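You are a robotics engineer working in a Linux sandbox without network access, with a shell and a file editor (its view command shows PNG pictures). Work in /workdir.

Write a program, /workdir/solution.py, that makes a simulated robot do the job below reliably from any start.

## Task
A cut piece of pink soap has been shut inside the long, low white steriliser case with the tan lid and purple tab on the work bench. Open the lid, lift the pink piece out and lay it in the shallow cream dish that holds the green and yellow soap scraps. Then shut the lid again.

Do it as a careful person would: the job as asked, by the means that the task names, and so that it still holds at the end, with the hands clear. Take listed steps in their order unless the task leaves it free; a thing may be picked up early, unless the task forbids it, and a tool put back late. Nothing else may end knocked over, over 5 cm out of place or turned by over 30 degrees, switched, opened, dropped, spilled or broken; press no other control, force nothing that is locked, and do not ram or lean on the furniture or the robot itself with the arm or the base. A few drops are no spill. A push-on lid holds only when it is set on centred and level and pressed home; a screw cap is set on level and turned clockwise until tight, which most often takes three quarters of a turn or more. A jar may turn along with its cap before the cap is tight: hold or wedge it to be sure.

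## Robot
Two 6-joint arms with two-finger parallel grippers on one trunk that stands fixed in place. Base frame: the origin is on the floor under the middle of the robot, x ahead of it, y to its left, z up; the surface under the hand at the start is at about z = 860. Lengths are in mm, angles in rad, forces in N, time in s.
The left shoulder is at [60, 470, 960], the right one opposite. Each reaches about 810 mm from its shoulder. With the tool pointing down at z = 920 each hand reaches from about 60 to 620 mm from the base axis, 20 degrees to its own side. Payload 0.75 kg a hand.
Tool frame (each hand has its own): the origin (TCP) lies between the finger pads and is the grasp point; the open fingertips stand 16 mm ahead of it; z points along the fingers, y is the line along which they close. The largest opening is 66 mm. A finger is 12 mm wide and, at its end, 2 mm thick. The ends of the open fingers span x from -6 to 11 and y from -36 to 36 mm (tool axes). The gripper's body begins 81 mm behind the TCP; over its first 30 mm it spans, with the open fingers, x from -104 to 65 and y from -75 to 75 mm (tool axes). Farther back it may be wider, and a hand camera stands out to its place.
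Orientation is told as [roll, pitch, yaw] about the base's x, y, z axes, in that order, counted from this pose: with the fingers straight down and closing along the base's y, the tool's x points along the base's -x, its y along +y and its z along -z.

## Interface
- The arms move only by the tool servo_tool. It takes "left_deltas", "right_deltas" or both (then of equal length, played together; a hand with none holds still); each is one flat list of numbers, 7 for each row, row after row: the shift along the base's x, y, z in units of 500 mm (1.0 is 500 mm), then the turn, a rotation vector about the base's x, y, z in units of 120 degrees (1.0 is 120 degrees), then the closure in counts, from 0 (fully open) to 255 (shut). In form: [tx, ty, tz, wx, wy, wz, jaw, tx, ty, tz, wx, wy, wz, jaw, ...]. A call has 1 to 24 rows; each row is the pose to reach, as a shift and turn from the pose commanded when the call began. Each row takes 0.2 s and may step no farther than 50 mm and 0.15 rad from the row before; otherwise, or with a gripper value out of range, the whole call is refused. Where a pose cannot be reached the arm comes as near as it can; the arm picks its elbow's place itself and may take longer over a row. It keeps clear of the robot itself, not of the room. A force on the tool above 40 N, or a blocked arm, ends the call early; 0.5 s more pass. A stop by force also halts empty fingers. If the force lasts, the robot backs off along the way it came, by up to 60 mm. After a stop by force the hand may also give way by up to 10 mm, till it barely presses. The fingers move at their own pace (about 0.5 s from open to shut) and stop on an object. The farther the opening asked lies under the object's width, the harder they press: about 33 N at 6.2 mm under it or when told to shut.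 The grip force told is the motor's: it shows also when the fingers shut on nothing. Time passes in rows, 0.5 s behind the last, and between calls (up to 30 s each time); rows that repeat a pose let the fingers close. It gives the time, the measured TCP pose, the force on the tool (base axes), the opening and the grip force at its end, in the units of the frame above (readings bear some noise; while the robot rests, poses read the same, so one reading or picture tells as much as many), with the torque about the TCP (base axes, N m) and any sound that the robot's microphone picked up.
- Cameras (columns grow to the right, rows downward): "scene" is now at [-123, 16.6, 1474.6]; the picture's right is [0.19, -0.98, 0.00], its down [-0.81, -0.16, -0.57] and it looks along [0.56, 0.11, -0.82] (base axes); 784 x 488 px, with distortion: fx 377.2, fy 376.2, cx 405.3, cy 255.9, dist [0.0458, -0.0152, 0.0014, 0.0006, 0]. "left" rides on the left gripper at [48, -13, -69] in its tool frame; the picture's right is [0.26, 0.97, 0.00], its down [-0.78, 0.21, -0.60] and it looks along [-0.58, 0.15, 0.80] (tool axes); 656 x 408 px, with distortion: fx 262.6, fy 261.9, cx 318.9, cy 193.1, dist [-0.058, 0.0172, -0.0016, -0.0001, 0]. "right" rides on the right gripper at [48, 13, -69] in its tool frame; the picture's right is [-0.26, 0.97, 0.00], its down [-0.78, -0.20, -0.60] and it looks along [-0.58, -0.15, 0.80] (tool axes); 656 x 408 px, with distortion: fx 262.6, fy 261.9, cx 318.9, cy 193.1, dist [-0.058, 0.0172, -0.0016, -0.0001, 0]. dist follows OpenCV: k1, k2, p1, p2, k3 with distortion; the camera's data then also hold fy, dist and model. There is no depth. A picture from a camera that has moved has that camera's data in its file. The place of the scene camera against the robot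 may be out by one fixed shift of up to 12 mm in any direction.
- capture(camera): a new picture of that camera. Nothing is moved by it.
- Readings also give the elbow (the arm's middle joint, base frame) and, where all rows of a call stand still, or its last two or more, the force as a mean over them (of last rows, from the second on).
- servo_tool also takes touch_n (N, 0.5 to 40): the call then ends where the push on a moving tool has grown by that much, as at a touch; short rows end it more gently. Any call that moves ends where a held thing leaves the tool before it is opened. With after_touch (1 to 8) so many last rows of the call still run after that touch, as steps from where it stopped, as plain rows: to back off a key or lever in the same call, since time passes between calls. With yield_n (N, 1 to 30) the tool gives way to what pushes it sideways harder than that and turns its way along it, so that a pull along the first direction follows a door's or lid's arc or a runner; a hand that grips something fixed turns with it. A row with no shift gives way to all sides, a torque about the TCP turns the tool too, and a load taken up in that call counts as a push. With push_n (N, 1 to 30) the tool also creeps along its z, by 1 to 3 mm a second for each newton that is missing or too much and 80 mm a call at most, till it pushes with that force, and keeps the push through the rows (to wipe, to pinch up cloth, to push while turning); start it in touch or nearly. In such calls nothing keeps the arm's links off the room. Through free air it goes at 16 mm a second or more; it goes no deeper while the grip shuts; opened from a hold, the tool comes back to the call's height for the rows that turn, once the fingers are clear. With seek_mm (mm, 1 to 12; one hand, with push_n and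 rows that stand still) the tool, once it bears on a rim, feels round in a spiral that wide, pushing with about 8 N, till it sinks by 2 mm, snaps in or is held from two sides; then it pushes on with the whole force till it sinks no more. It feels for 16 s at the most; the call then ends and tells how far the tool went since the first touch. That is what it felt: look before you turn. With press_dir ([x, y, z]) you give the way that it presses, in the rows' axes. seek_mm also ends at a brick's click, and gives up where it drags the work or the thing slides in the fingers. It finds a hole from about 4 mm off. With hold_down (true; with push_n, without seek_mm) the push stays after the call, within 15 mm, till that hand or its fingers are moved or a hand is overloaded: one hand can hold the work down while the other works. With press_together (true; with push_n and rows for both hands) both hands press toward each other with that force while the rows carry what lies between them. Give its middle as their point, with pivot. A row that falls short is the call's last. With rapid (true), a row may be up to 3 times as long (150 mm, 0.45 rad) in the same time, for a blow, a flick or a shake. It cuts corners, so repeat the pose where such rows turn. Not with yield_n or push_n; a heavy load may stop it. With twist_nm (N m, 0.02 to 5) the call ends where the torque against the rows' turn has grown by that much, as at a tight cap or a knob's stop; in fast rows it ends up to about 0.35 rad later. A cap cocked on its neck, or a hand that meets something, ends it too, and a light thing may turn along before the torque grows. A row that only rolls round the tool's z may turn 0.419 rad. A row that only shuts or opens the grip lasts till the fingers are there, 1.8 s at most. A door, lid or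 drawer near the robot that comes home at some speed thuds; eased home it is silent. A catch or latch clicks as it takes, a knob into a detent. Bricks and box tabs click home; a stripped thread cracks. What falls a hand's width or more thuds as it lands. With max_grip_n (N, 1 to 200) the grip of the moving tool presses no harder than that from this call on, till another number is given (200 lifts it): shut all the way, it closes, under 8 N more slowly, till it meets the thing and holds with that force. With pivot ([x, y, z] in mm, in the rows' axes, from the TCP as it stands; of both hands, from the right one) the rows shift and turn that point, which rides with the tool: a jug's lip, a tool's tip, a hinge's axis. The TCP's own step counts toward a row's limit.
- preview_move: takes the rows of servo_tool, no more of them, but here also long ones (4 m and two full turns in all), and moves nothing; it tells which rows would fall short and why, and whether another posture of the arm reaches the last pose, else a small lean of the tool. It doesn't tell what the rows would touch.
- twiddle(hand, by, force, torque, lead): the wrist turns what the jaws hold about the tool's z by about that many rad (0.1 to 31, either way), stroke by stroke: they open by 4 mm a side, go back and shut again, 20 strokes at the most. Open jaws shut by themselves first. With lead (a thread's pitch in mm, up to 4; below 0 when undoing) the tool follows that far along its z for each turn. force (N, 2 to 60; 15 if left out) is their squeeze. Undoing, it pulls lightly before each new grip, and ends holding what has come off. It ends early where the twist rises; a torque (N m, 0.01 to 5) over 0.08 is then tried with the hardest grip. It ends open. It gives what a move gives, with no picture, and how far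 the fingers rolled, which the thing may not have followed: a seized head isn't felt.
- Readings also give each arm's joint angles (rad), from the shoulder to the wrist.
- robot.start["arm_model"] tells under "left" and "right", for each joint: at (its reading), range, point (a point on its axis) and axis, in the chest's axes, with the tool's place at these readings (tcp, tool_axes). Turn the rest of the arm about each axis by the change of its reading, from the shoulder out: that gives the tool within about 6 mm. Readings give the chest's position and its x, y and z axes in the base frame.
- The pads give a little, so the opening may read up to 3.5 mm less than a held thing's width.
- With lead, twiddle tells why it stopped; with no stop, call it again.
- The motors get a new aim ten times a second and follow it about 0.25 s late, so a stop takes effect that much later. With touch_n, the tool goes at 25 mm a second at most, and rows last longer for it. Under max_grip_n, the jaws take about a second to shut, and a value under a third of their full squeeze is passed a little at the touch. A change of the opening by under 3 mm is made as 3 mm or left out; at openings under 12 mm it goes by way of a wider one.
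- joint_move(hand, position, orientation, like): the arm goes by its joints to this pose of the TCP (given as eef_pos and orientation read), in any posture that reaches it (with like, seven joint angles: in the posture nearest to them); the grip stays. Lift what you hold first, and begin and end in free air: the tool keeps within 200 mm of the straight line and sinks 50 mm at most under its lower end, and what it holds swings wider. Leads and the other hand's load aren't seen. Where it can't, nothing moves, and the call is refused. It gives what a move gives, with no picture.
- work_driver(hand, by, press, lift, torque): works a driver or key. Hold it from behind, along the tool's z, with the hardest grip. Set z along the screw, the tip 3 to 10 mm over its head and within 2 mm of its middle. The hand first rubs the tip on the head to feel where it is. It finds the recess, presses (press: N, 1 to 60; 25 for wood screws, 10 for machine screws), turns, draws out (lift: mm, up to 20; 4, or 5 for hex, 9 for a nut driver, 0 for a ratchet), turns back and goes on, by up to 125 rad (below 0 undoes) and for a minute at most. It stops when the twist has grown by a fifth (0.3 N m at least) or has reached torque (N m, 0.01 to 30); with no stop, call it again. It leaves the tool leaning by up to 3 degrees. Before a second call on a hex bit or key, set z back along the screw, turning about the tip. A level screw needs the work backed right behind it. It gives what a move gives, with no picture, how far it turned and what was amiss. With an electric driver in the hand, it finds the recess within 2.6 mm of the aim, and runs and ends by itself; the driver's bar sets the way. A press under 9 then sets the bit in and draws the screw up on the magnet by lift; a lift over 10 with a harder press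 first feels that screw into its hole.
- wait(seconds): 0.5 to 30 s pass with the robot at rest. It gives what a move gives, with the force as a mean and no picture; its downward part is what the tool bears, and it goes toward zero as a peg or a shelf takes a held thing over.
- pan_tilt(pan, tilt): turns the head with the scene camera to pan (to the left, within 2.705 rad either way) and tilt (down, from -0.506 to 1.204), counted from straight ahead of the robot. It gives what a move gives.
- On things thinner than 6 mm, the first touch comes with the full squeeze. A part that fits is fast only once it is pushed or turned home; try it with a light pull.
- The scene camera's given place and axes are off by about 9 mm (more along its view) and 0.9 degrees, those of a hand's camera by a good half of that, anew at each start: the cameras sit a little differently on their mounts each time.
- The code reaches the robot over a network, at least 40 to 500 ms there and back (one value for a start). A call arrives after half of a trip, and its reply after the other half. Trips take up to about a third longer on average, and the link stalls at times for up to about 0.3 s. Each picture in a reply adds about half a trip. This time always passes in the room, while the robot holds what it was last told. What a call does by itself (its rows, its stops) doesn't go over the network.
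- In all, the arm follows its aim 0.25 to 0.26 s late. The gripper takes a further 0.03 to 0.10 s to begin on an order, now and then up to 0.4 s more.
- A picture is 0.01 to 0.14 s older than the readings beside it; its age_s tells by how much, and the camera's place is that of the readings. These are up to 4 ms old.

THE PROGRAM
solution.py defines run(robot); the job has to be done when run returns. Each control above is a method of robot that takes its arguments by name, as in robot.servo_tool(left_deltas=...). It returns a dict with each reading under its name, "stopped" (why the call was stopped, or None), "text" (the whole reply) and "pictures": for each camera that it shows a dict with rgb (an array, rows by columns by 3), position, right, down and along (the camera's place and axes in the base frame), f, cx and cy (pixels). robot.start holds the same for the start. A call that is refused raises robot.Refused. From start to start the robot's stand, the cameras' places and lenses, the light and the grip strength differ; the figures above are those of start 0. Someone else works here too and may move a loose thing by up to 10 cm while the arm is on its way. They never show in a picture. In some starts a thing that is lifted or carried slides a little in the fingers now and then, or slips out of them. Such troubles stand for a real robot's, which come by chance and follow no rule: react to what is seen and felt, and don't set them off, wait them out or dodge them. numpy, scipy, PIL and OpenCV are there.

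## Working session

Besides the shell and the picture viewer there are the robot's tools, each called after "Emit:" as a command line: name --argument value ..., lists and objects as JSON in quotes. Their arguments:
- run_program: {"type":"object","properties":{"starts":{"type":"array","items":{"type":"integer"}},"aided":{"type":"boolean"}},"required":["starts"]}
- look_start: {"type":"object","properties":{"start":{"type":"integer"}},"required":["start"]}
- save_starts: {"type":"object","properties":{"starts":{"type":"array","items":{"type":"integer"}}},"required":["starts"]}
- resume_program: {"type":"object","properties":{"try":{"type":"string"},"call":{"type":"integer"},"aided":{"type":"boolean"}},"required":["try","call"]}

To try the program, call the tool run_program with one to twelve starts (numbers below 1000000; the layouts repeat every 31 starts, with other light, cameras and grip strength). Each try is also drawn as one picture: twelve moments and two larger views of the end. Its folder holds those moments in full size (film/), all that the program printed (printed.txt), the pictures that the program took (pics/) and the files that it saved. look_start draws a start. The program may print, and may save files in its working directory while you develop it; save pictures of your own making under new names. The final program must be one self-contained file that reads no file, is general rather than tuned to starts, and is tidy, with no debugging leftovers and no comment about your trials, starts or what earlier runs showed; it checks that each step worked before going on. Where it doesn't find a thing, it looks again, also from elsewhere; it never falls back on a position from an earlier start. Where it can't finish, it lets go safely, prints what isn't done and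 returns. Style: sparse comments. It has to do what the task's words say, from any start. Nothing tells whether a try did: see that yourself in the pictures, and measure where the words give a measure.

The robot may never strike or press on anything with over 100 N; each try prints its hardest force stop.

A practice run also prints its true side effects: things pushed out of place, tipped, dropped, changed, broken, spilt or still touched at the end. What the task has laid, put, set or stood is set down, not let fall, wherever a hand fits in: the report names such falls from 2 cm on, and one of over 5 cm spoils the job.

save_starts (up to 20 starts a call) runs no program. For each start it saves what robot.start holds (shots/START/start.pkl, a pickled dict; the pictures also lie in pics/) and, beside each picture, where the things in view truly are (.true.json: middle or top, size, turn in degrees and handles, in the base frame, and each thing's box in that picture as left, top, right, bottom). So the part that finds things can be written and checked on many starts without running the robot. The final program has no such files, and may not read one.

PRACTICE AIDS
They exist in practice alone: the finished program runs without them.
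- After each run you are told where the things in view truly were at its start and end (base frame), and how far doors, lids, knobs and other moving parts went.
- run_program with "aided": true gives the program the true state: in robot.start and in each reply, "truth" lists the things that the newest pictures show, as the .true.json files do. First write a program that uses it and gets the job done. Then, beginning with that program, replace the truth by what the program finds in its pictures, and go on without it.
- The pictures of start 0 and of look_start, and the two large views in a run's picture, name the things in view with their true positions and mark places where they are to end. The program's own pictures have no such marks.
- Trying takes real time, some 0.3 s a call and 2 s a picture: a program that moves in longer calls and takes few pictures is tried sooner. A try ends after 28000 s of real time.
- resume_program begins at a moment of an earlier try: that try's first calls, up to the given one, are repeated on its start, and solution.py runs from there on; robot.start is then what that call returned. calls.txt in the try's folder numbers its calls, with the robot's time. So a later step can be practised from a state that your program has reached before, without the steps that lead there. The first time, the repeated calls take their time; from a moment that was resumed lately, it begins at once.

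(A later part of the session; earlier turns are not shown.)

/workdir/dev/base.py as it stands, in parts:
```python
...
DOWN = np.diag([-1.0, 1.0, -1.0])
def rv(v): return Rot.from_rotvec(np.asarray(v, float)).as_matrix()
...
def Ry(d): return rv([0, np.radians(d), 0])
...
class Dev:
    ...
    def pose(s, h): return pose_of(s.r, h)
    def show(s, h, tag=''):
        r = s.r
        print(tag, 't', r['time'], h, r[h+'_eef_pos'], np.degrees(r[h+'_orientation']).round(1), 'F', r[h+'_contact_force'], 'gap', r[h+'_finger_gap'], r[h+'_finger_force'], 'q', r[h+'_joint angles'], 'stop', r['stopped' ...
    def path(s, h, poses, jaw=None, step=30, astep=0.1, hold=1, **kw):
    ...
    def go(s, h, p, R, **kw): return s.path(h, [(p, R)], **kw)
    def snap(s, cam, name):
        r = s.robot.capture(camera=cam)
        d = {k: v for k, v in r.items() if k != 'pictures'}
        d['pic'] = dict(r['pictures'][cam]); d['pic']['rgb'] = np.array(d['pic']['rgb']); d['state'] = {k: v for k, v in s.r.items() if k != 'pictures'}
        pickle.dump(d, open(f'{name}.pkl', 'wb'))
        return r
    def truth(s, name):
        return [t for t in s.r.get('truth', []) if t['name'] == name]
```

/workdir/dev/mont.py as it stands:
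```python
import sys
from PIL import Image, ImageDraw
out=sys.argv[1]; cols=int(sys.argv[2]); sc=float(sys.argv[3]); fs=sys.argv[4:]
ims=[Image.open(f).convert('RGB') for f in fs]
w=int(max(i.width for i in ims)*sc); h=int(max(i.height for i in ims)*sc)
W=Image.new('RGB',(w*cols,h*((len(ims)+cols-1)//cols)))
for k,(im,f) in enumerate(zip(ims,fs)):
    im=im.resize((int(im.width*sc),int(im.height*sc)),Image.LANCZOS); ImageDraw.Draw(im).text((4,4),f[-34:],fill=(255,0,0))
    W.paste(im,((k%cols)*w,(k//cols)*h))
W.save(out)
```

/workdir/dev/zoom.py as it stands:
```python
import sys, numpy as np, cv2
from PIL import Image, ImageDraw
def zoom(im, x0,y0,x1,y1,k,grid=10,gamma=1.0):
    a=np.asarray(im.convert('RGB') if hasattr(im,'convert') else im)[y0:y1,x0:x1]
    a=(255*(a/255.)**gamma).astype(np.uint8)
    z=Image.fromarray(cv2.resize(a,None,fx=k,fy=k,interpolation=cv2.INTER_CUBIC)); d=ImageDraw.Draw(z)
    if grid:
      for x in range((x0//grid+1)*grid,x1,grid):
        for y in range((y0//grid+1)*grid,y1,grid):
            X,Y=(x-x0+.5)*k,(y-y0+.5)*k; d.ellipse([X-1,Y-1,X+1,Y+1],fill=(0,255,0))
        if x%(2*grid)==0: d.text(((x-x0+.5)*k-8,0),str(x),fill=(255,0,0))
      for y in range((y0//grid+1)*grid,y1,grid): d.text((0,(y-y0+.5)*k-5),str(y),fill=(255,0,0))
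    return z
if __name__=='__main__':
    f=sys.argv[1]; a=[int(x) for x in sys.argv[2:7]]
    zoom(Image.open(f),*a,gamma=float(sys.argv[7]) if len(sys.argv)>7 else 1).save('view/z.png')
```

View /workdir/view/z.png

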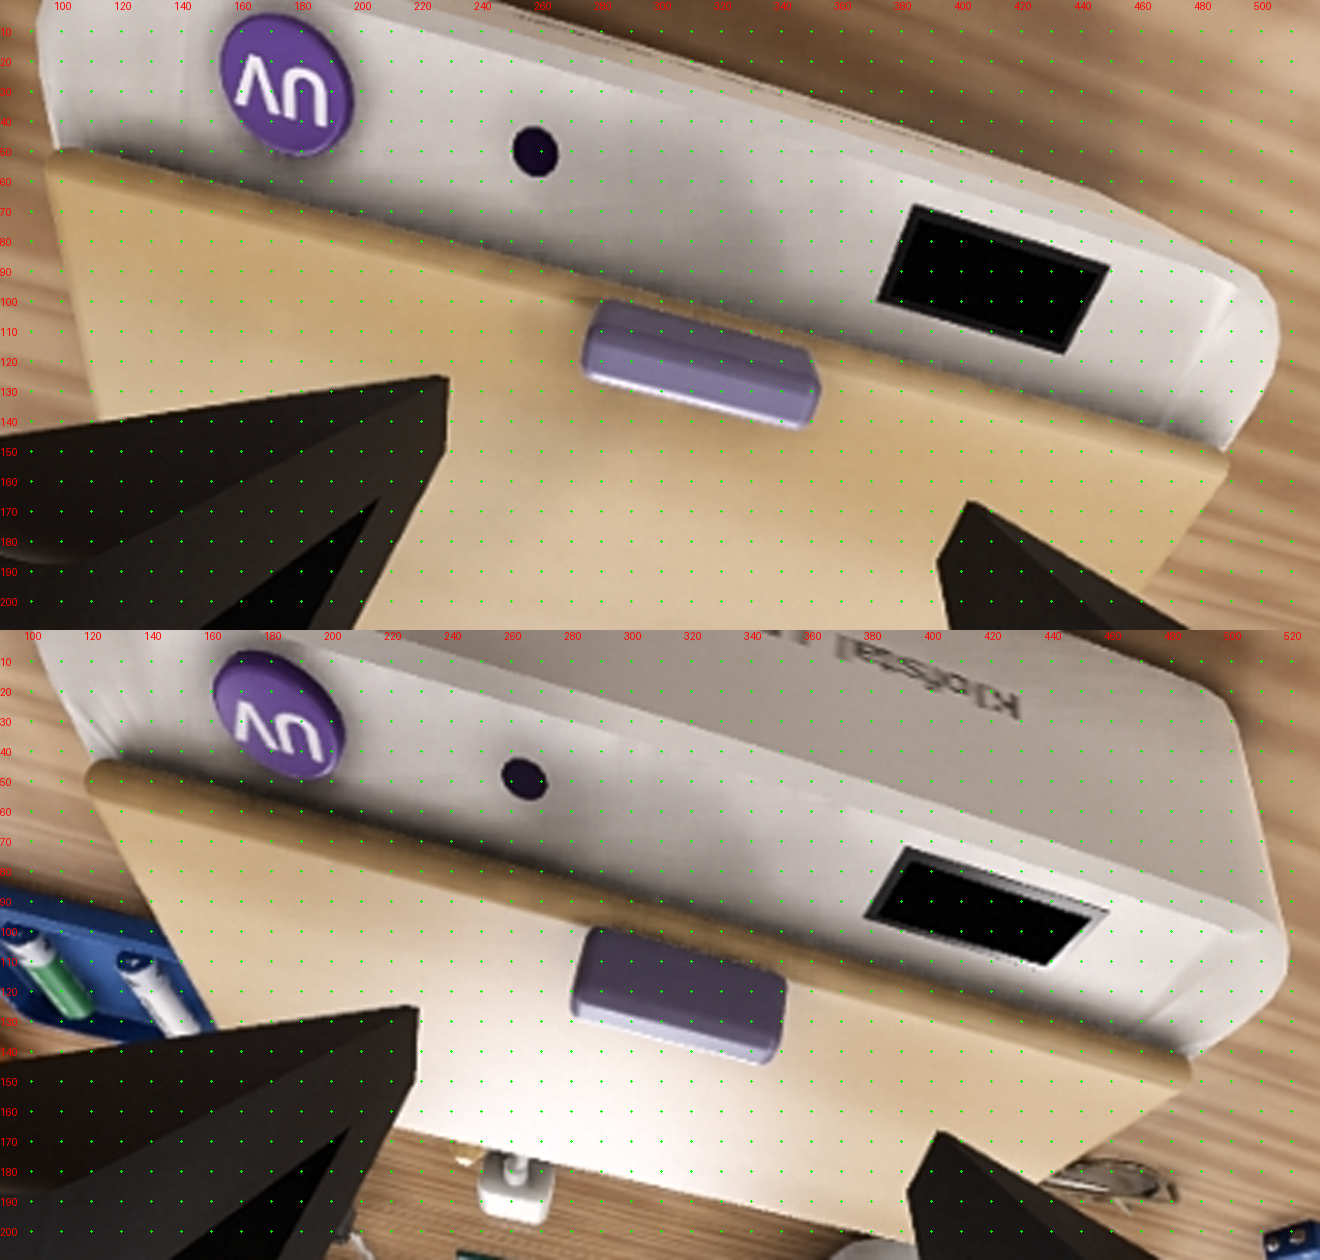

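```bash
cd /workdir; python3 - <<'EOF'
import sys; sys.path.insert(0,'dev')
from zoom import *
a=zoom(Image.open('runs/003_start0/pics/005_left.png'),150,0,480,230,4)
W=Image.new('RGB',(1320,920+500)); W.paste(a,(0,0))
b=zoom(Image.open('runs/003_start0/pics/016_left.png'),80,0,560,180,3).resize((1320,495))
W.paste(b,(0,920)); W.save('view/z.png')
EOF
```

```text
(no output)
```

View /workdir/view/z.png

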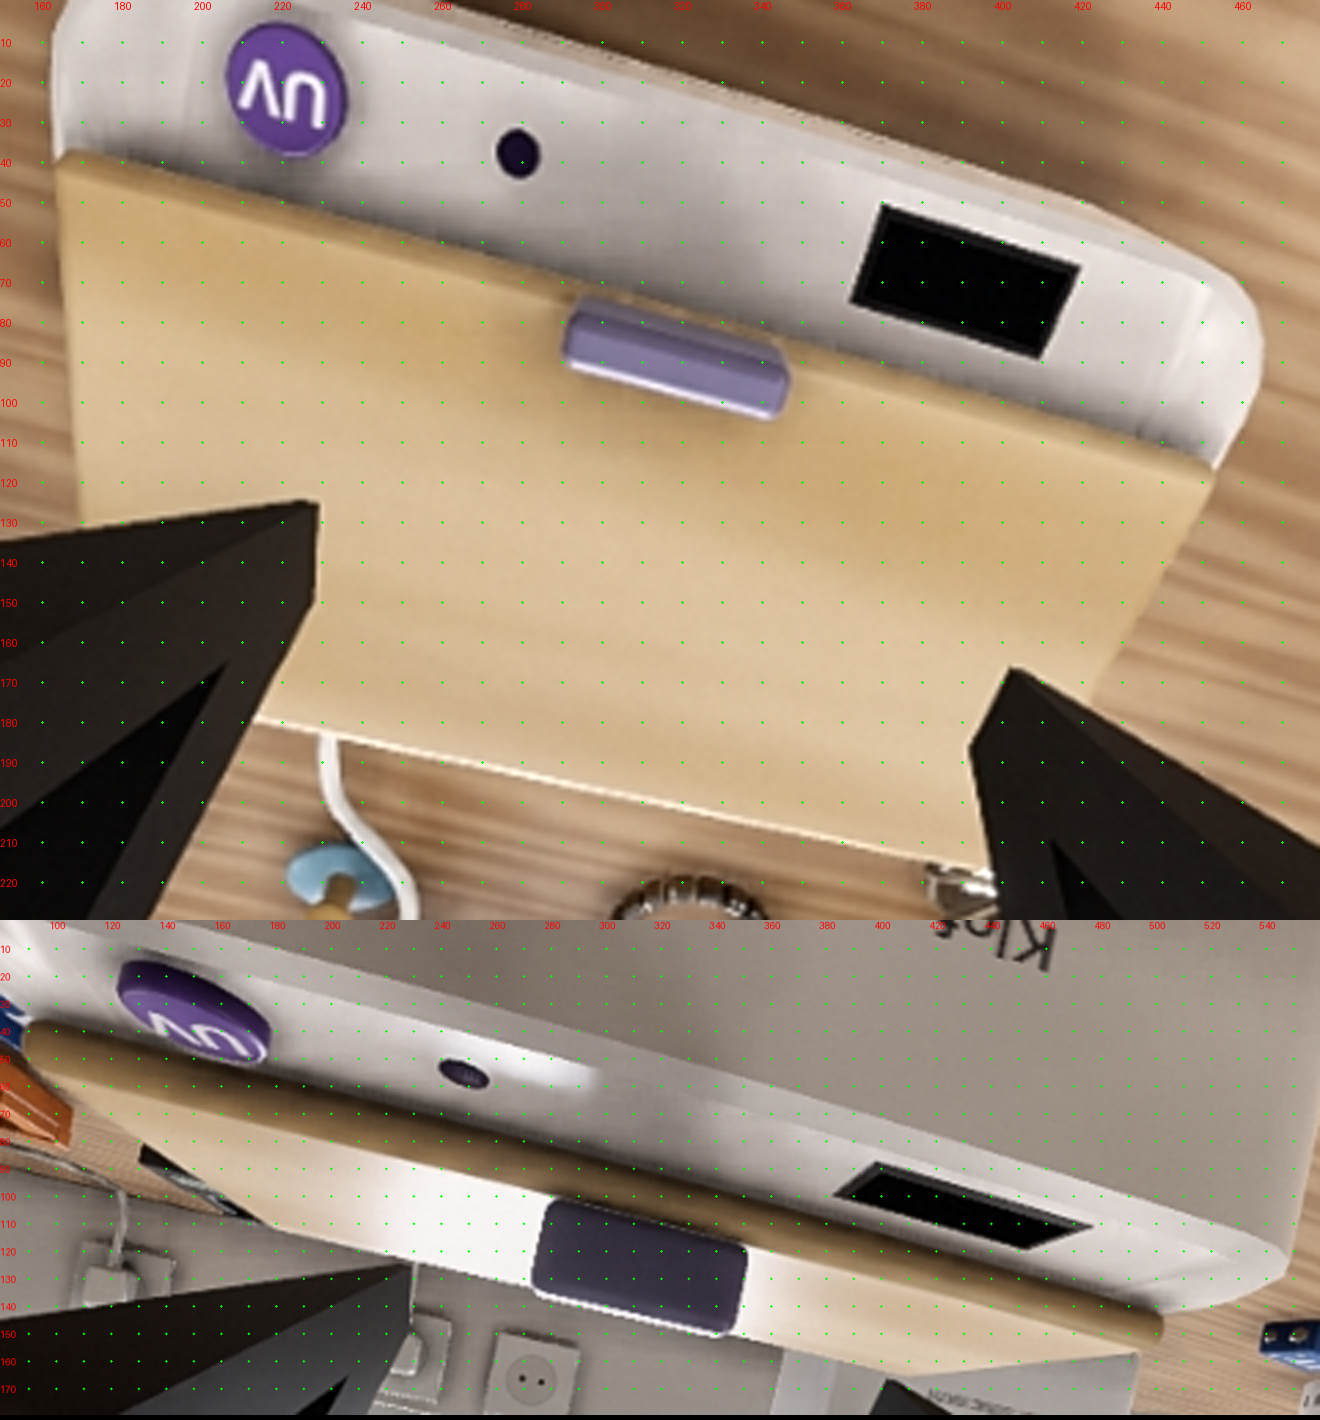

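```bash
cd /workdir; cat > dev/ba0.py <<'EOF'
import sys; sys.path.insert(0,'dev')
from base import *
import json
from scipy.optimize import least_squares
def cam(f):
    j=json.load(open(f)); R=np.array([j['right'],j['down'],j['along']]).T
    U,_,V=np.linalg.svd(R); return j,np.array(j['position']),U@V
def proj(j,C,R,P):
    q=(np.atleast_2d(P)-C)@R; x=q[:,0]/q[:,2]; y=q[:,1]/q[:,2]; k1,k2,p1,p2,k3=j['dist']; r=x*x+y*y; g=1+k1*r+k2*r*r+k3*r**3
    return np.c_[j['f']*(x*g+2*p1*x*y+p2*(r+2*x*x))+j['cx'], j['fy']*(y*g+p1*(r+2*y*y)+2*p2*x*y)+j['cy']]
obs={
'005':dict(d0=(369.8,50.3),d1=(419.7,66),d2=(409.8,89.2),d3=(361.5,74.8),led=(278.8,37.8),but=(220.8,21.8),lR=(163.5,42),lL=(452.5,119),tR=(290,88),tL=(346,101)),
'008':dict(d0=(384,67.5),d1=(449.3,87.7),d2=(433.7,117.7),d3=(371.3,99.7),led=(257.5,49.8),but=(174.3,28),lR=(94,56),lL=(489,155)),
'012':dict(d0=(391,71.5),d1=(459,93.2),d2=(438.3,112),d3=(376.8,95.3),led=(263.8,49.2),but=(182,30),lR=(117.5,52),lL=(486,151)),
'016':dict(d0=(397.7,87),d1=(476.8,110.7),d2=(453,119.3),d3=(382,99.5),led=(247.8,55.5),but=(150,37),lR=(88,48),lL=(502,151)),
}
O=np.array([416,100,934.])
def model(m):
    dx,dy,dw,dh,lx,ly,fx,fy,fz=m
    return dict(d0=(dx-dh,dy-dw,.3),d1=(dx-dh,dy+dw,.3),d2=(dx+dh,dy+dw,.3),d3=(dx+dh,dy-dw,.3),led=(lx,ly,.3),but=(-59,-75,4),lR=(fx,-fy,fz),lL=(fx,fy,fz))
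cams={k:cam(f'runs/003_start0/pics/{k}_left.json') for k in obs}
def res(x):
    M=model(x[:9]); out=[]
    for i,k in enumerate(obs):
        j,C,R=cams[k]; d=x[9+6*i:15+6*i]
        for n,uv in obs[k].items():
            if n in M: out+=list(proj(j,C+d[:3],rv(d[3:])@R,np.array(M[n])+O)[0]-uv)
    out+=[x[0]+59,x[4]+59]
    return np.array(out)
x0=np.r_[-59,55,20,10,-59,-35,-46,113,9,np.zeros(24)]
s=least_squares(res,x0); print(s.x[:9].round(1)); print(np.abs(s.fun).max(), s.fun.std())
for i,k in enumerate(obs):
    d=s.x[9+6*i:15+6*i]; j,C,R=cams[k]
    tc=np.array([48,-13,-69.]); Rc=np.array([[0.26,0.97,0],[-.78,.21,-.6],[-.58,.15,.8]]).T
    t=-Rc.T@tc
    print(k,d[:3].round(1),np.degrees(d[3:]).round(2),'tcp err',(C+d[:3]+rv(d[3:])@R@t-C-R@t).round(1))
EOF
python3 dev/ba0.py
```

```text
[-58.1  48.3  20.    8.7 -58.3 -36.4 -38.  111.9   6.9]
1.5655471047847698 0.4424934184352016
005 [-9.8 -6.6 -1.9] [ 1.92 -2.44  0.24] tcp err [-7.  -4.2  0.7]
008 [-0.5 -3.7  0.6] [1.46 0.35 0.09] tcp err [-0.9 -1.8  0.7]
012 [-0.2 -2.5  1.2] [0.77 0.81 0.45] tcp err [-0.8 -1.5  0.3]
016 [-2.1 -1.8 -1.5] [ 0.32 -0.41  0.37] tcp err [-2.2 -1.3 -0.8]
```

```bash
cd /workdir; cat > dev/ba1.py <<'EOF'
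import sys; sys.path.insert(0,'dev')
from base import *
import json
from scipy.optimize import least_squares
from scipy import ndimage as ndi
from PIL import Image
exec(open('dev/ba0.py').read().split("obs={")[0].split("from scipy.optimize import least_squares")[1])
O=np.array([416,100,934.])
def rbox(c,h,r,n=4):
    a=np.linspace(0,np.pi/2,n); d=np.array([(np.cos(u)*np.cos(v),np.sin(u)*np.cos(v),np.sin(v)) for u in a for v in a])
    return np.concatenate([np.array(c)+(np.array(h)-r+r*d)*np.array([i,j,k]) for i in(-1,1) for j in(-1,1) for k in(-1,1)])
def disc(c,r,z0,z1):
    a=np.linspace(0,2*np.pi,32,endpoint=False); return np.concatenate([np.c_[c[0]+r*np.cos(a),c[1]+r*np.sin(a),0*a+z] for z in (z0,z1)])
def rprism(hx,hy,r,z0,z1,ch):
    a=np.linspace(0,np.pi/2,9); out=[]
    for z,e in((z0,ch),(z0+ch,0),(z1-ch,0),(z1,ch)):
        for i in(-1,1):
            for j in(-1,1): out.append(np.c_[i*(hx-r+(r-e)*np.cos(a)),j*(hy-r+(r-e)*np.sin(a)),0*a+z])
    return np.concatenate(out)
P0=dict(dx=-59,dy=48,dw=20,dh=9,dz=.3,lx=-59,ly=-36,lr=4,br=11,bx=-59,by=-75,bz=4,lf=-46,lb=74,lw=113,l0=1,l1=9,lrr=3,tx=-37,th=5,tw=18,t1=27,tr=3,cr=25,ch=2,hx=75,hy=117.5)
PRI=dict(bx=.3,by=.3,bz=.3,tx=.3,hx=.1,hy=.1,dz=.5,ch=1)
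names=list(P0)
def parts(m):
    return dict(disp=np.array([[m['dx']+i*m['dh'],m['dy']+j*m['dw'],m['dz']] for i in(-1,1) for j in(-1,1)]),
      led=disc((m['lx'],m['ly']),m['lr'],0,m['dz']),but=disc((m['bx'],m['by']),m['br'],0,m['bz']),
      lid=rbox([(m['lf']+m['lb'])/2,0,(m['l0']+m['l1'])/2],[(m['lb']-m['lf'])/2,m['lw'],(m['l1']-m['l0'])/2],m['lrr']),
      tab=rbox([m['tx'],0,(m['t1']+m['l1'])/2],[m['th'],m['tw'],(m['t1']-m['l1'])/2],m['tr']),
      body=rprism(m['hx'],m['hy'],m['cr'],-74,0,m['ch']))
files=[f'runs/003_start0/pics/{k}_left' for k in ('005','008','012','016','020','023','000')]
D=[[-3,-4,0,1.5,-.5,.2],[-.5,-3.7,.6,1.46,.35,.09],[-.2,-2.5,1.2,.77,.81,.45],[-2.1,-1.8,-1.5,.32,-.41,.37],[0,-3,0,1.5,.3,0],[0,-3,0,1.5,.3,0],[0,-3,0,1.5,.3,0]]
D=np.array(D,float); D[:,3:]=np.radians(D[:,3:])
cams=[cam(f+'.json') for f in files]; ims=[np.asarray(Image.open(f+'.png').convert('RGB')).astype(np.float32) for f in files]
def chans(im):
    s=im.sum(2)+30; R,G,B=im.transpose(2,0,1)
    fing=ndi.binary_opening(im.max(2)<75,iterations=2); l,n=ndi.label(fing); keep=np.unique(np.r_[l[-1],l[:,0],l[:,-1]]); fing=ndi.binary_dilation(np.isin(l,keep[keep>0]),iterations=4)
    return dict(disp=-s/700,led=-s/700,but=-G/200,lid=(R-B)/s*5,tab=(B-R)/s*3-G/400,body=(B-R)/s*5),fing
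CH=[chans(i) for i in ims]
m=np.array([P0[n] for n in names],float)
def pr(i,D,V): j,C,R=cams[i]; return proj(j,C+D[i,:3],rv(D[i,3:])@R,V+O)
for it,rng in enumerate([12,10,8,6,4,3,3,2]):
    PP=parts(dict(zip(names,m))); M=[]
    for i in range(len(files)):
        hulls={n:cv2.convexHull(pr(i,D,V).astype(np.float32),returnPoints=False)[:,0] for n,V in PP.items()}
        for n,V in PP.items():
            uv=pr(i,D,V); h=hulls[n]; cen=uv[h].mean(0); rows=[]
            for a,b in zip(h,np.roll(h,-1)):
                L=np.linalg.norm(uv[a]-uv[b]); k=max(1,int(L/4))
                if L<.7: continue
                for t in (np.arange(k)+.5)/k: rows.append((a,b,t))
            a,b,t=[np.array(x) for x in zip(*rows)]; X=V[a]*(1-t[:,None])+V[b]*t[:,None]; p=pr(i,D,X); tg=pr(i,D,X+(V[b]-V[a])*.01)-p; tg/=np.linalg.norm(tg,axis=1)[:,None]; nr=np.c_[tg[:,1],-tg[:,0]]; nr*=np.sign(((p-cen)*nr).sum(1))[:,None]
            ok=(p[:,0]>5)&(p[:,0]<650)&(p[:,1]>4)&(p[:,1]<400)
            ok[ok]&=~CH[i][1][p[ok,1].astype(int),p[ok,0].astype(int)]
            def inside(o,mg): 
                H=pr(i,D,PP[o])[hulls[o]].astype(np.float32); return np.array([cv2.pointPolygonTest(H,(float(x),float(y)),True)>-mg for x,y in p])
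            if n=='body': ok&=~inside('lid',5)&(X[:,0]<-46)&(X[:,2]>-60)
            if n=='lid': ok&=~inside('tab',3)
            s=np.arange(-rng,rng+.1,.25); Q=p[:,None]+nr[:,None]*s[None,:,None]
            if n=='lid':
                pf=np.stack([ndi.map_coordinates(ims[i][...,c],[Q[...,1],Q[...,0]],order=1) for c in range(3)],-1); g=np.linalg.norm(ndi.gaussian_filter1d(pf,3,axis=1,order=1),axis=2)/200
                g2=-ndi.gaussian_filter1d(ndi.map_coordinates(CH[i][0][n],[Q[...,1],Q[...,0]],order=1),3,axis=1,order=1); g=np.where((X[:,0]<-42)[:,None],g2,g)
            else: g=-ndi.gaussian_filter1d(ndi.map_coordinates(CH[i][0][n],[Q[...,1],Q[...,0]],order=1),3,axis=1,order=1)
            k=g.argmax(1); ok&=(k>0)&(k<len(s)-1)&(g.max(1)>.006)
            if ok.any(): M.append((i,n,a[ok],b[ok],t[ok,None],(p+nr*s[k][:,None])[ok],nr[ok]))
    def res(x):
        mm=dict(zip(names,x[:len(m)])); PP=parts(mm); DD=x[len(m):].reshape(-1,6); out=[]
        for i,n,a,b,t,q,nr in M: out.append(((pr(i,DD,PP[n][a]*(1-t)+PP[n][b]*t)-q)*nr).sum(1))
        out.append([(mm[k]-P0[k])/PRI.get(k,5 if it>1 else 1)/(.15 if k in PRI else 1) for k in names]); out.append((DD[:,:3]/10).ravel())
        return np.concatenate(out)
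    s=least_squares(res,np.r_[m,D.ravel()],loss='soft_l1',f_scale=.5,x_scale=np.r_[m*0+1,np.tile([1,1,1,.005,.005,.005],len(D))],max_nfev=20); m=s.x[:len(m)]; D=s.x[len(m):].reshape(-1,6)
    print(it,np.median(np.abs(s.fun)))
print({n:round(float(v),1) for n,v in zip(names,m)})
for i in range(len(D)):
    j,C,R=cams[i]; d=D[i]; tc=np.array([48,-13,-69.]); Rc=np.array([[0.26,0.97,0],[-.78,.21,-.6],[-.58,.15,.8]]).T; t=-Rc.T@tc
    print(files[i][-8:],d[:3].round(1),np.degrees(d[3:]).round(2),'tcp err',(d[:3]+rv(d[3:])@R@t-R@t).round(1))
PP=parts(dict(zip(names,m))); T=[]
for i in range(6):
    z=cv2.resize(ims[i].astype(np.uint8),None,fx=1.5,fy=1.5,interpolation=cv2.INTER_CUBIC)
    for n,V in PP.items(): cv2.polylines(z,[((cv2.convexHull(pr(i,D,V).astype(np.float32))+.5)*1.5*16-8).astype(np.int32)],True,(0,255,0),1,cv2.LINE_AA,4)
    T.append(z[:400,90:850])
Image.fromarray(np.vstack([np.hstack(T[k:k+2]) for k in (0,2,4)])).save('view/z.png')
EOF
time python3 dev/ba1.py
```

```text
0 0.25484678215544243Traceback (most recent call last):
  File "/workdir/dev/ba1.py", line 50, in <module>
    a,b,t=[np.array(x) for x in zip(*rows)]; X=V[a]*(1-t[:,None])+V[b]*t[:,None]; p=pr(i,D,X); tg=pr(i,D,X+(V[b]-V[a])*.01)-p; tg/=np.linalg.norm(tg,axis=1)[:,None]; nr=np.c_[tg[:,1],-tg[:,0]]; nr*=np.sign(((p-cen)*nr).sum(1))[:,None]
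    ^^^^^
ValueError: not enough values to unpack (expected 3, got 0)

real	0m9.210s
user	0m10.551s
sys	0m0.284s
```

View /workdir/view/z.png

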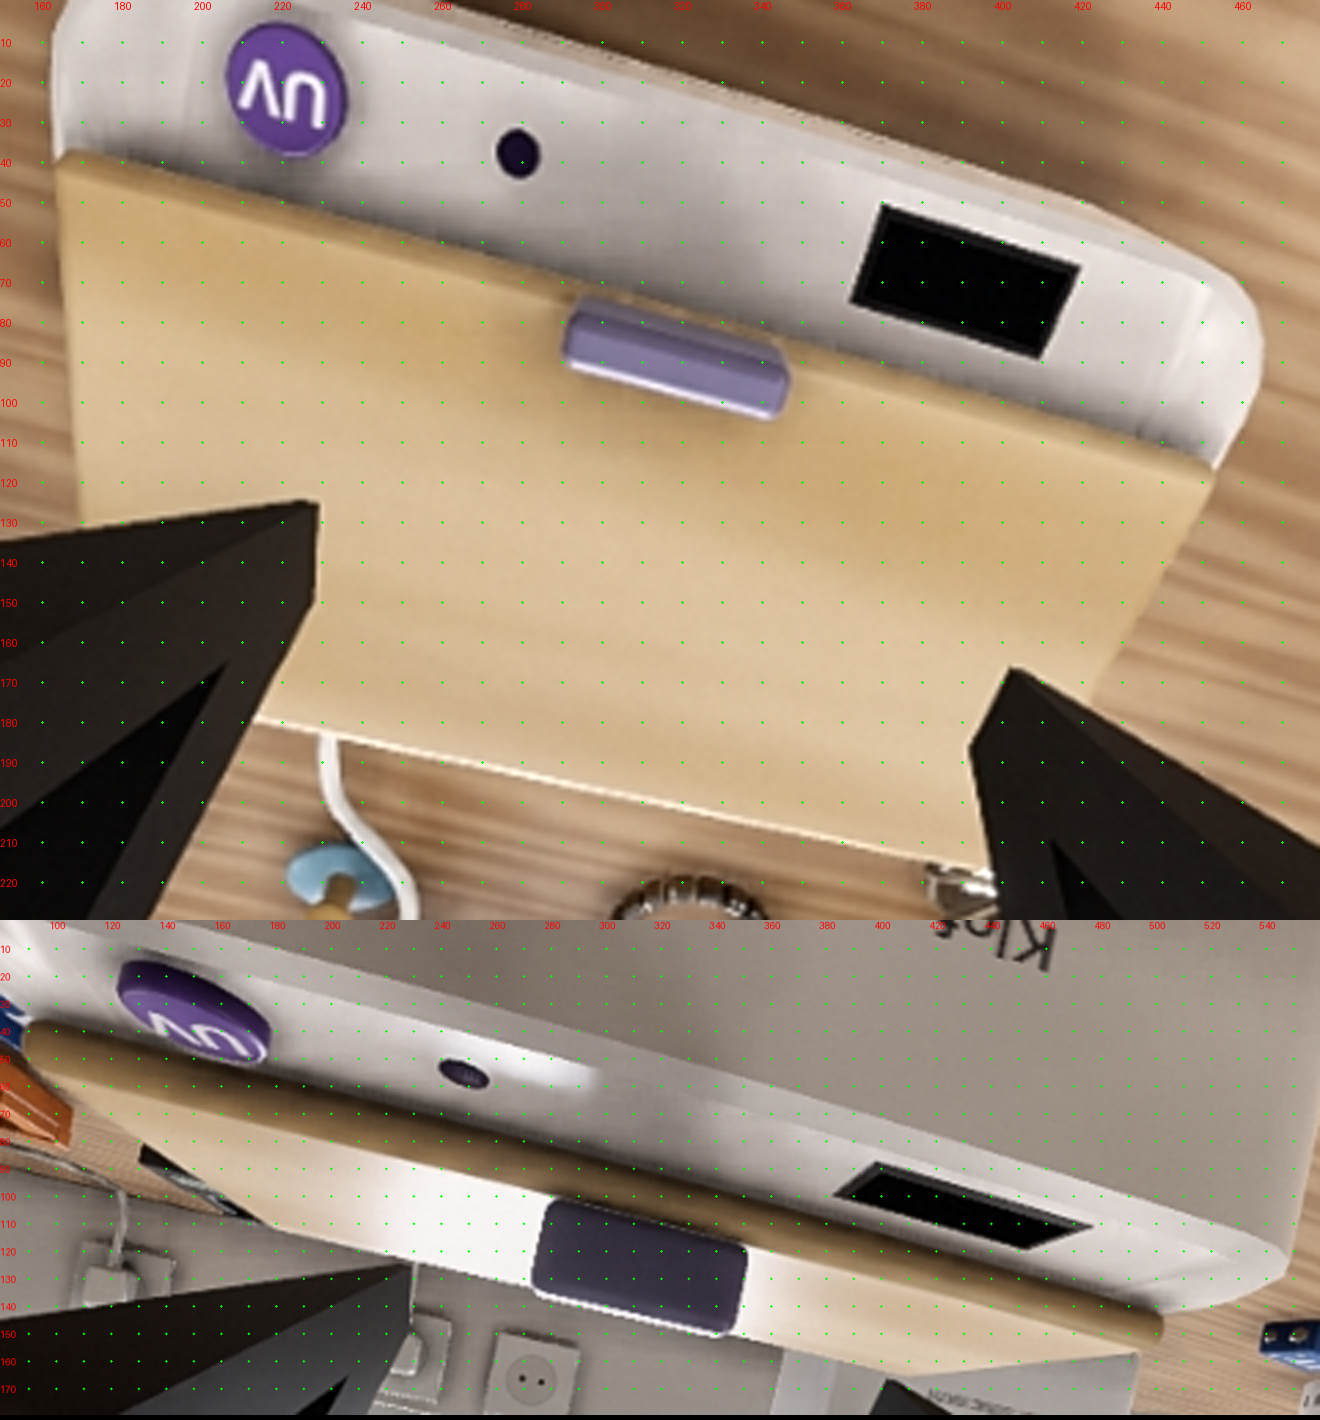

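```bash
cd /workdir; sed -i 's/if L<.7: continue/if L<.2: continue/' dev/ba1.py; time python3 dev/ba1.py
```

```text
0 0.2571342569974681
1 0.2785678544448593
2 0.29435595669992276
3 0.2838977718146378
4 0.27697853040776316
5 0.2769561937874152
6 0.2538038994724993
7 0.2550584466841833
{'dx': -58.9, 'dy': 49.7, 'dw': 19.8, 'dh': 8.8, 'dz': 0.3, 'lx': -58.8, 'ly': -35.1, 'lr': 3.8, 'br': 9.7, 'bx': -59.1, 'by': -75.0, 'bz': 3.8, 'lf': -41.2, 'lb': 72.7, 'lw': 113.4, 'l0': -2.3, 'l1': 9.4, 'lrr': 3.7, 'tx': -37.1, 'th': 4.7, 'tw': 20.2, 't1': 26.9, 'tr': 4.1, 'cr': 25.0, 'ch': 2.6, 'hx': 75.0, 'hy': 117.5}
005_left [-3.3  1.7  2. ] [ 0.   -0.32  0.18] tcp err [-3.   1.8  2.2]
008_left [-3.2  1.2  1.8] [ 0.08 -0.31  0.07] tcp err [-2.9  1.4  2.1]
012_left [-3.3  1.6  1.4] [ 0.02  0.03 -0.27] tcp err [-3.3  1.2  1.4]
016_left [-4.   1.2 -0.6] [-0.   -0.08 -0.32] tcp err [-3.9  0.8 -0.4]
020_left [-4.3  2.  -0.3] [ 0.04 -1.36 -0.12] tcp err [-2.8  2.   0.7]
023_left [-2.9  3.7  2.5] [-0.43 -0.2  -0.09] tcp err [-2.6  3.1  2.6]
000_left [-2.9  2.1  0.7] [-0.1  -0.46  0.13] tcp err [-2.4  2.1  1.1]
real	0m32.462s
user	0m37.845s
sys	0m0.300s
```

View /workdir/view/z.png

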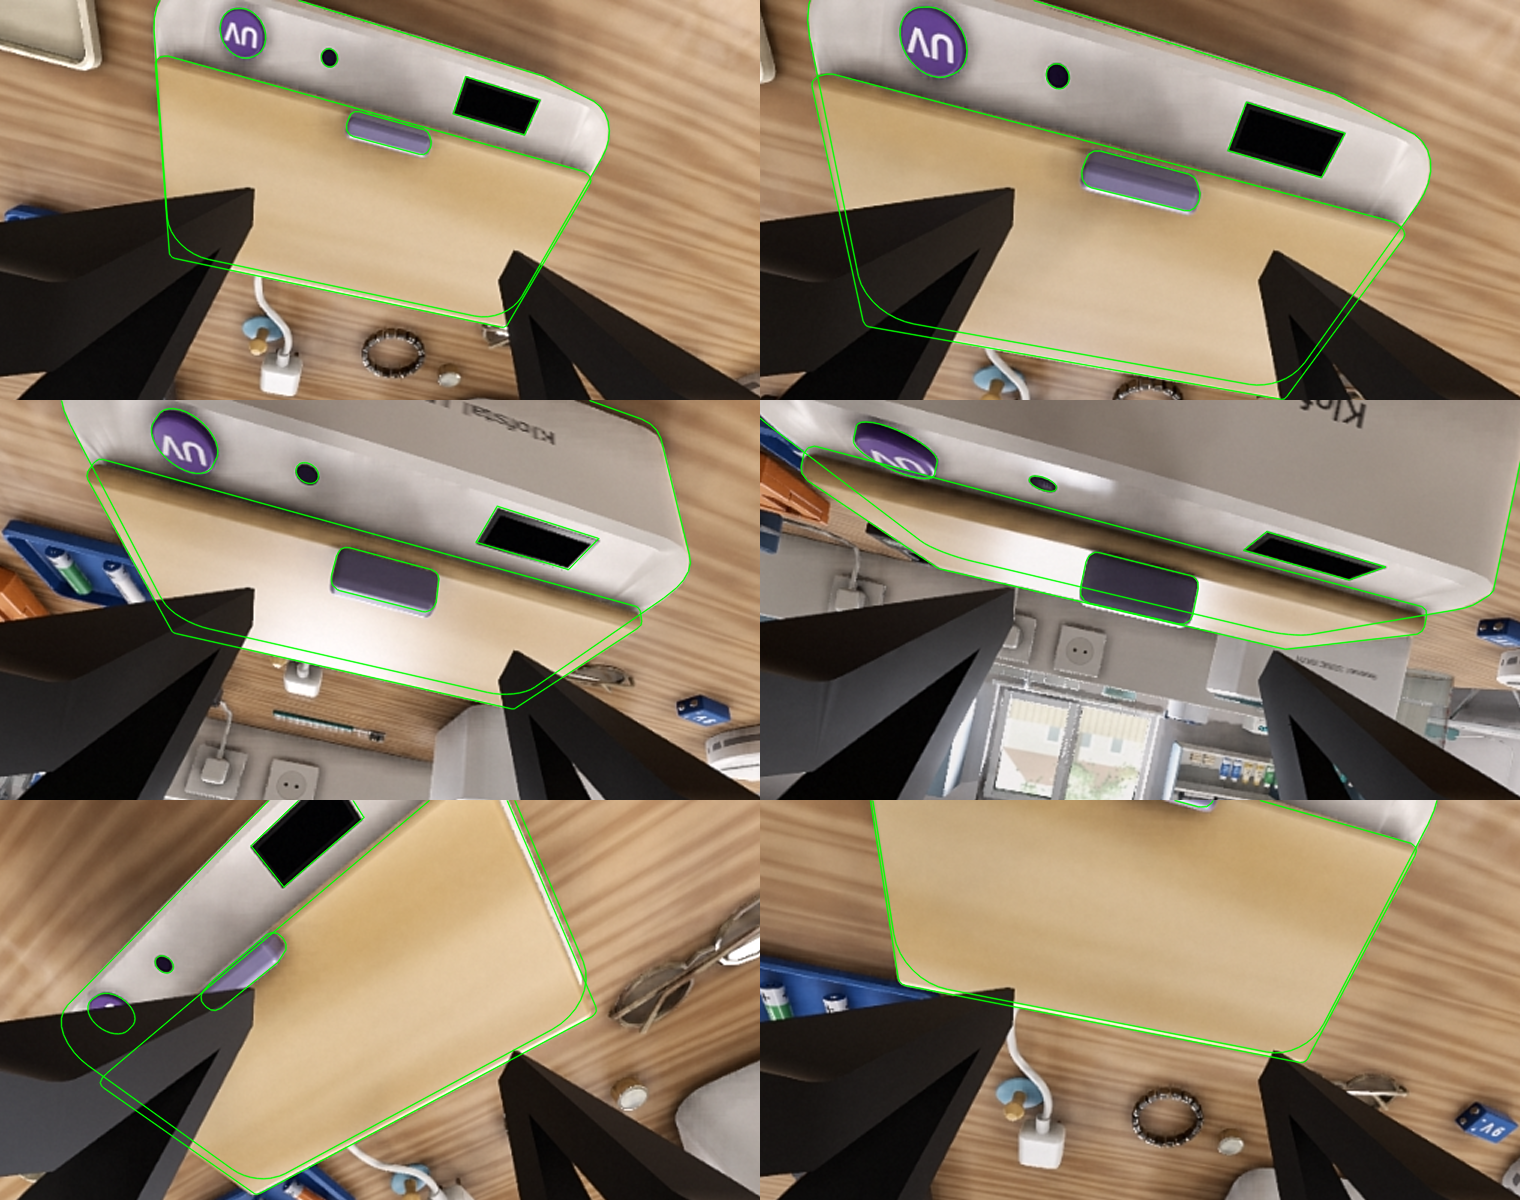

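```bash
cd /workdir; cat > dev/e2.py <<'EOF'
def run(robot):
    d = Dev(robot)
    lid = d.truth('uv steriliser lid')[0]
    H = np.array(lid['pivot']) + [3, -1.5, -1.5]
    def at(a, tilt, back=0):
        R = Ry(-tilt) @ DOWN
        return H + Ry(a) @ np.array([-111, 0, 17.]) - R[:, 2] * (7 + back), R
    d.go('right', [300, -400, 1150], DOWN)
    d.go('left', *at(0, 40, 50)); d.go('left', *at(0, 40, 40)); d.show('left', at(0,40,40)[0])
    d.go('left', *at(0, 40, 0), step=15); d.show('left', at(0,40,0)[0])
    d.go('left', *at(0, 40, 0), step=15); d.show('left')
    d.snap('left', 'a0')
    d.go('left', *d.pose('left'), jaw=255, hold=5, max_grip_n=25); d.show('left')
    d.snap('left', 'a1')
    last = 0
    for a in (5, 10, 20, 35, 50, 65, 75):
        d.path('left', [at(b, 40 - b * 0.35) for b in np.linspace(last, a, 4)[1:]]); last = a
        d.show('left', f'{a} {at(a, 40 - a*.35)[0].round(1)}'); print([k for k in d.r['text'].split('\n') if not k.startswith(('left_', 'right_', 'chest', 'head'))])
        if a in (35, 75):
            r = d.snap('left', f'a{a}'); print([t['now'] for t in r['truth'] if 'lid' in t['name']])
    d.go('left', *d.pose('left'), jaw=0, hold=4); d.show('left')
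    d.go('left', *at(75, 14, 0)); 
    p, R = d.pose('left')
    d.go('left', p + [-130, 0, 40], DOWN); d.show('left')
    r = d.snap('left', 'b'); print(r['truth'])
    r = d.snap('scene', 'c')
EOF
cat dev/base.py dev/e2.py > solution.py
```

```text
(no output)
```

Emit:
run_program --starts '[0]' --aided true

```text
start 0: the program ran to its end; ended at 34 s after 22 calls; force stops 0; side effects: none; picture: runs/004_start0/film.png
truly, at the start (base frame, mm): uv steriliser lid middle [430.0, 100.0, 939.0], turned to -0.0 degrees (shut 0.0, open 105.0); soap scrap dish middle [370.0, -170.0, 867.0], turned 90.0 degrees; uv steriliser start button middle [357.0, 25.0, 934.0], slid to -0.0 (shut 0.0, open 3.0); uv steriliser box middle [416.0, 100.0, 897.0], turned -90.0 degrees; soap scrap middle [370.0, -170.0, 868.0], turned -93.0 degrees; soap scrap middle [367.0, -220.0, 868.0], turned -85.0 degrees; uv steriliser box cord middle [530.0, 75.0, 877.0]; rechargeable battery middle [570.0, -55.0, 870.0], turned -174.0 degrees; rechargeable battery middle [570.0, -100.0, 870.0], turned -177.0 degrees; battery tray middle [570.0, -100.0, 868.0], turned -90.0 degrees; rechargeable battery middle [570.0, -145.0, 870.0], turned -180.0 degrees; battery middle [540.0, -255.0, 867.0], turned 95.0 degrees; reading glasses middle [550.0, 300.0, 868.0], turned 98.0 degrees; baby soother middle [610.0, 35.0, 878.0], turned 110.0 degrees
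truly, at the end (base frame, mm): uv steriliser lid middle [431.0, 97.0, 939.0], turned to -0.0 degrees (shut 0.0, open 105.0); soap scrap dish middle [370.0, -170.0, 867.0], turned 90.0 degrees; uv steriliser start button middle [358.0, 22.0, 934.0], slid to -0.0 (shut 0.0, open 3.0); uv steriliser box middle [417.0, 97.0, 897.0], turned -90.0 degrees; uv steriliser box cord middle [531.0, 72.0, 877.0]; baby soother middle [610.0, 35.0, 878.0], turned 110.0 degrees; rechargeable battery middle [570.0, -55.0, 870.0], turned -174.0 degrees; link bracelet middle [610.0, 165.0, 865.0], turned 90.0 degrees; soap scrap middle [367.0, -220.0, 868.0], turned -85.0 degrees; soap scrap middle [370.0, -170.0, 868.0], turned -93.0 degrees; uv steriliser box plug middle [640.0, 60.0, 881.0], turned -87.0 degrees; reading glasses middle [550.0, 300.0, 868.0], turned 98.0 degrees; rechargeable battery middle [570.0, -100.0, 870.0], turned -177.0 degrees; battery tray middle [570.0, -100.0, 868.0], turned -90.0 degrees; furred tap aerator middle [625.0, 230.0, 866.0], turned 90.0 degrees; spent battery box middle [550.0, -440.0, 882.0], turned -94.0 degrees
truly, parts that move: uv steriliser lid turns from 0 (shut) to 105 (open) degrees: -0 at the start, -0 to 74.4 on the way, -0 at the end; uv steriliser start button slides from 0 (shut) to 3 (open) mm: -0 at the start, -0 to -0 on the way, -0 at the end; bench inner left top drawer slides from 0 (shut) to 347 (open) mm: 0 at the start, 0 to 0 on the way, 0 at the end
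 stop None
[{'name': 'uv steriliser lid', 'centre': [431.0, 97.0, 939.0], 'handles': [[380.0, 97.0, 955.0]], 'moves': 'turns', 'axis': [0.01, 1.0, 0.0], 'pivot': [491.0, 96.0, 938.0], 'now': -0.0, 'shut_open': [0.0, 105.0]}, {'name': 'soap scrap dish', 'centre': [370.0, -170.0, 867.0], 'size': [170.0, 80.0, 14.0], 'yaw': 90.0, 'tilt': 0, 'foot_top_z': [860.0, 874.0]}, {'name': 'uv steriliser start button', 'centre': [358.0, 22.0, 934.0], 'handles': [[358.0, 22.0, 938.0]], 'moves': 'slides', 'axis': [0.0, 0.0, -1.0], 'now': -0.0, 'shut_open': [0.0, 3.0]}, {'name': 'uv steriliser box', 'centre': [417.0, 97.0, 897.0], 'size': [235.0, 150.0, 74.0], 'yaw': -90.0, 'tilt': 0, 'foot_top_z': [860.0, 934.0]}, {'name': 'uv steriliser box cord', 'centre': [531.0, 72.0, 877.0], 'corners': [[493.0, 156.0, 884.0], [538.0, 26.0, 883.0], [610.0, 58.0, 893.0], [493.0, 156.0, 884.0]], 'top_z': 893.0}, {'name': 'baby soother', 'centre': [610.0, 35.0, 878.0], 'size': [44.0, 32.0, 36.0], 'yaw': 110.0, 'tilt': 0, 'foot_top_z': [860.0, 896.0]}, {'name': 'rechargeable battery', 'centre': [570.0, -55.0, 870.0], 'size': [50.0, 13.0, 13.0], 'yaw': -174.0, 'tilt': 0, 'foot_top_z': [863.0, 876.0]}, {'name': 'link bracelet', 'centre': [610.0, 165.0, 865.0], 'size': [64.0, 64.0, 11.0], 'yaw': 90.0, 'tilt': 0, 'foot_top_z': [860.0, 871.0]}, {'name': 'soap scrap', 'centre': [367.0, -220.0, 868.0], 'size': [30.0, 48.0, 11.0], 'yaw': -85.0, 'tilt': 0, 'foot_top_z': [863.0, 874.0]}, {'name': 'soap scrap', 'centre': [370.0, -170.0, 868.0], 'size': [30.0, 48.0, 11.0], 'yaw': -93.0, 'tilt': 0, 'foot_top_z': [863.0, 874.0]}, {'name': 'uv steriliser box plug', 'centre': [640.0, 60.0, 881.0], 'size': [36.0, 40.0, 43.0], 'yaw': -87.0, 'tilt': 1, 'foot_top_z': [860.0, 903.0]}, {'name': 'reading glasses', 'centre':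 [550.0, 300.0, 868.0], 'size': [131.0, 39.0, 18.0], 'yaw': 98.0, 'tilt': 0, 'foot_top_z': [859.0, 877.0]}, {'name': 'rechargeable battery', 'centre': [570.0, -100.0, 870.0], 'size': [50.0, 13.0, 13.0], 'yaw': -177.0, 'tilt': 0, 'foot_top_z': [863.0, 876.0]}, {'name': 'battery tray', 'centre': [570.0, -100.0, 868.0], 'size': [150.0, 85.0, 16.0], 'yaw': -90.0, 'tilt': 0, 'foot_top_z': [860.0, 876.0]}, {'name': 'furred tap aerator', 'centre': [625.0, 230.0, 866.0], 'size': [24.0, 24.0, 13.0], 'yaw': 90.0, 'tilt': 0, 'foot_top_z': [860.0, 873.0]}, {'name': 'spent battery box', 'centre': [550.0, -440.0, 882.0], 'size': [100.0, 80.0, 45.0], 'yaw': -94.0, 'tilt': 0, 'foot_top_z': [860.0, 905.0]}]
```

```bash
cd /workdir; cut -c1-250 runs/004_start0/printed.txt | head -40; ls runs/004_start0/pics/*.png; python3 dev/mont.py view/m.png 2 1.1 $(ls runs/004_start0/pics/*.png | tail -n +4)
```

```text
[351.78898234  98.5        989.50408883] t 7.1 left [349.6, 97.8, 987.2] [  0.2 -40.4  -0.2] F [-1.4, -0.4, 6.1] gap 65.9 0.0 q [1.164, 0.218, 0.0, 1.696, -0.756, 1.052, 1.492] stop None
[377.50048673  98.5        958.8623111 ] t 8.8 left [376.5, 98.2, 961.9] [  0.2 -40.3  -0.5] F [-6.8, 5.3, 5.7] gap 65.9 0.1 q [1.103, 0.279, 0.0, 1.696, -0.775, 0.965, 1.487] stop None
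 t 10.0 left [377.0, 98.2, 961.8] [  0.1 -40.1  -0.6] F [-9.2, 8.7, 7.8] gap 65.9 0.1 q [1.101, 0.279, 0.0, 1.695, -0.771, 0.962, 1.482] stop None
 t 13.5 left [380.1, 100.2, 961.7] [  0.2 -40.2  -0.2] F [-6.7, 11.4, 7.2] gap 39.8 23.5 q [1.094, 0.281, 0.0, 1.693, -0.773, 0.963, 1.482] stop None
5 [379.6  98.5 968.6] t 15.7 left [380.4, 100.1, 961.8] [  0.3 -38.1   0.2] F [-5.1, 9.8, 2.5] gap 39.8 22.7 q [1.082, 0.288, 0.0, 1.665, -0.719, 0.983, 1.436] stop None
['time: 15.7', "left joints allow a turn about the tool's z of: [4.363, -1.571]"]
10 [382.5  98.5 978.1] t 17.4 left [381.0, 99.8, 969.8] [  0.5 -35.5   0.3] F [-7.2, 16.4, -5.7] gap 39.8 23.4 q [1.068, 0.288, 0.0, 1.618, -0.648, 1.023, 1.361] stop None
['time: 17.4', "left joints allow a turn about the tool's z of: [4.363, -1.571]"]
20 [390.7  98.5 996.3] t 19.0 left [389.9, 97.6, 992.8] [  0.4 -32.9  -0.3] F [-7.2, 13.3, -7.3] gap 39.8 23.0 q [1.035, 0.288, 0.0, 1.518, -0.555, 1.089, 1.23] stop None
['time: 19.0', "left joints allow a turn about the tool's z of: [4.189, -1.745]"]
35 [ 408.6   98.5 1020.3] t 20.7 left [407.9, 97.5, 1023.1] [ -0.4 -27.9  -0.3] F [-10.0, 16.3, -9.0] gap 39.8 23.4 q [0.969, 0.319, 0.0, 1.34, -0.417, 1.213, 1.056] stop None
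['time: 20.7', "left joints allow a turn about the tool's z of: [4.014, -1.92]"]
[35.2]
50 [ 432.    98.5 1038.9] t 22.9 left [433.0, 96.9, 1040.3] [  0.1 -22.4  -0.1] F [-14.5, 18.1, -11.6] gap 39.6 22.7 q [0.899, 0.422, 0.0, 1.096, -0.309, 1.382, 0.918] stop None
['time: 22.9', "left joints allow a turn about the tool's z of: [3.84, -2.094]"]
65 [ 459.4   98.5 1051. ] t 24.5 left [458.6, 96.9, 1051.6] [ -0.1 -17.4  -0.1] F [-19.4, 20.0, -12.3] gap 39.6 22.6 q [0.833, 0.56, 0.0, 0.81, -0.222, 1.564, 0.81] stop None
['time: 24.5', "left joints allow a turn about the tool's z of: [3.84, -2.094]"]
75 [ 479.    98.5 1054.9] t 26.2 left [478.7, 97.0, 1055.8] [ -0.1 -13.8   0. ] F [-22.4, 20.0, -12.6] gap 39.8 23.0 q [0.787, 0.74, 0.0, 0.463, -0.171, 1.765, 0.74] stop None
['time: 26.2', "left joints allow a turn about the tool's z of: [3.665, -2.269]"]
[74.4]
 t 29.2 left [479.1, 96.6, 1054.9] [ -0.1 -13.8   0. ] F [-11.7, 11.9, -9.0] gap 65.7 0.0 q [0.787, 0.74, 0.0, 0.464, -0.171, 1.763, 0.74] stop None
 t 32.5 left [355.9, 98.6, 1086.1] [1.2 0.5 0.5] F [16.2, -20.4, 9.7] gap 65.7 0.0 q [0.901, 0.483, 0.0, 0.791, -0.005, 1.888, 0.906] stop None
[{'name': 'uv steriliser lid', 'centre': [431.0, 97.0, 939.0], 'handles': [[380.0, 97.0, 955.0]], 'moves': 'turns', 'axis': [0.01, 1.0, 0.0], 'pivot': [491.0, 96.0, 938.0], 'now': -0.0, 'shut_open': [0.0, 105.0]}, {'name': 'soap scrap dish', 'centre'
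runs/004_start0/pics/000_left.png
runs/004_start0/pics/000_right.png
runs/004_start0/pics/000_scene.png
runs/004_start0/pics/007_left.png
runs/004_start0/pics/010_left.png
runs/004_start0/pics/016_left.png
runs/004_start0/pics/021_left.png
runs/004_start0/pics/026_left.png
runs/004_start0/pics/027_scene.png
```

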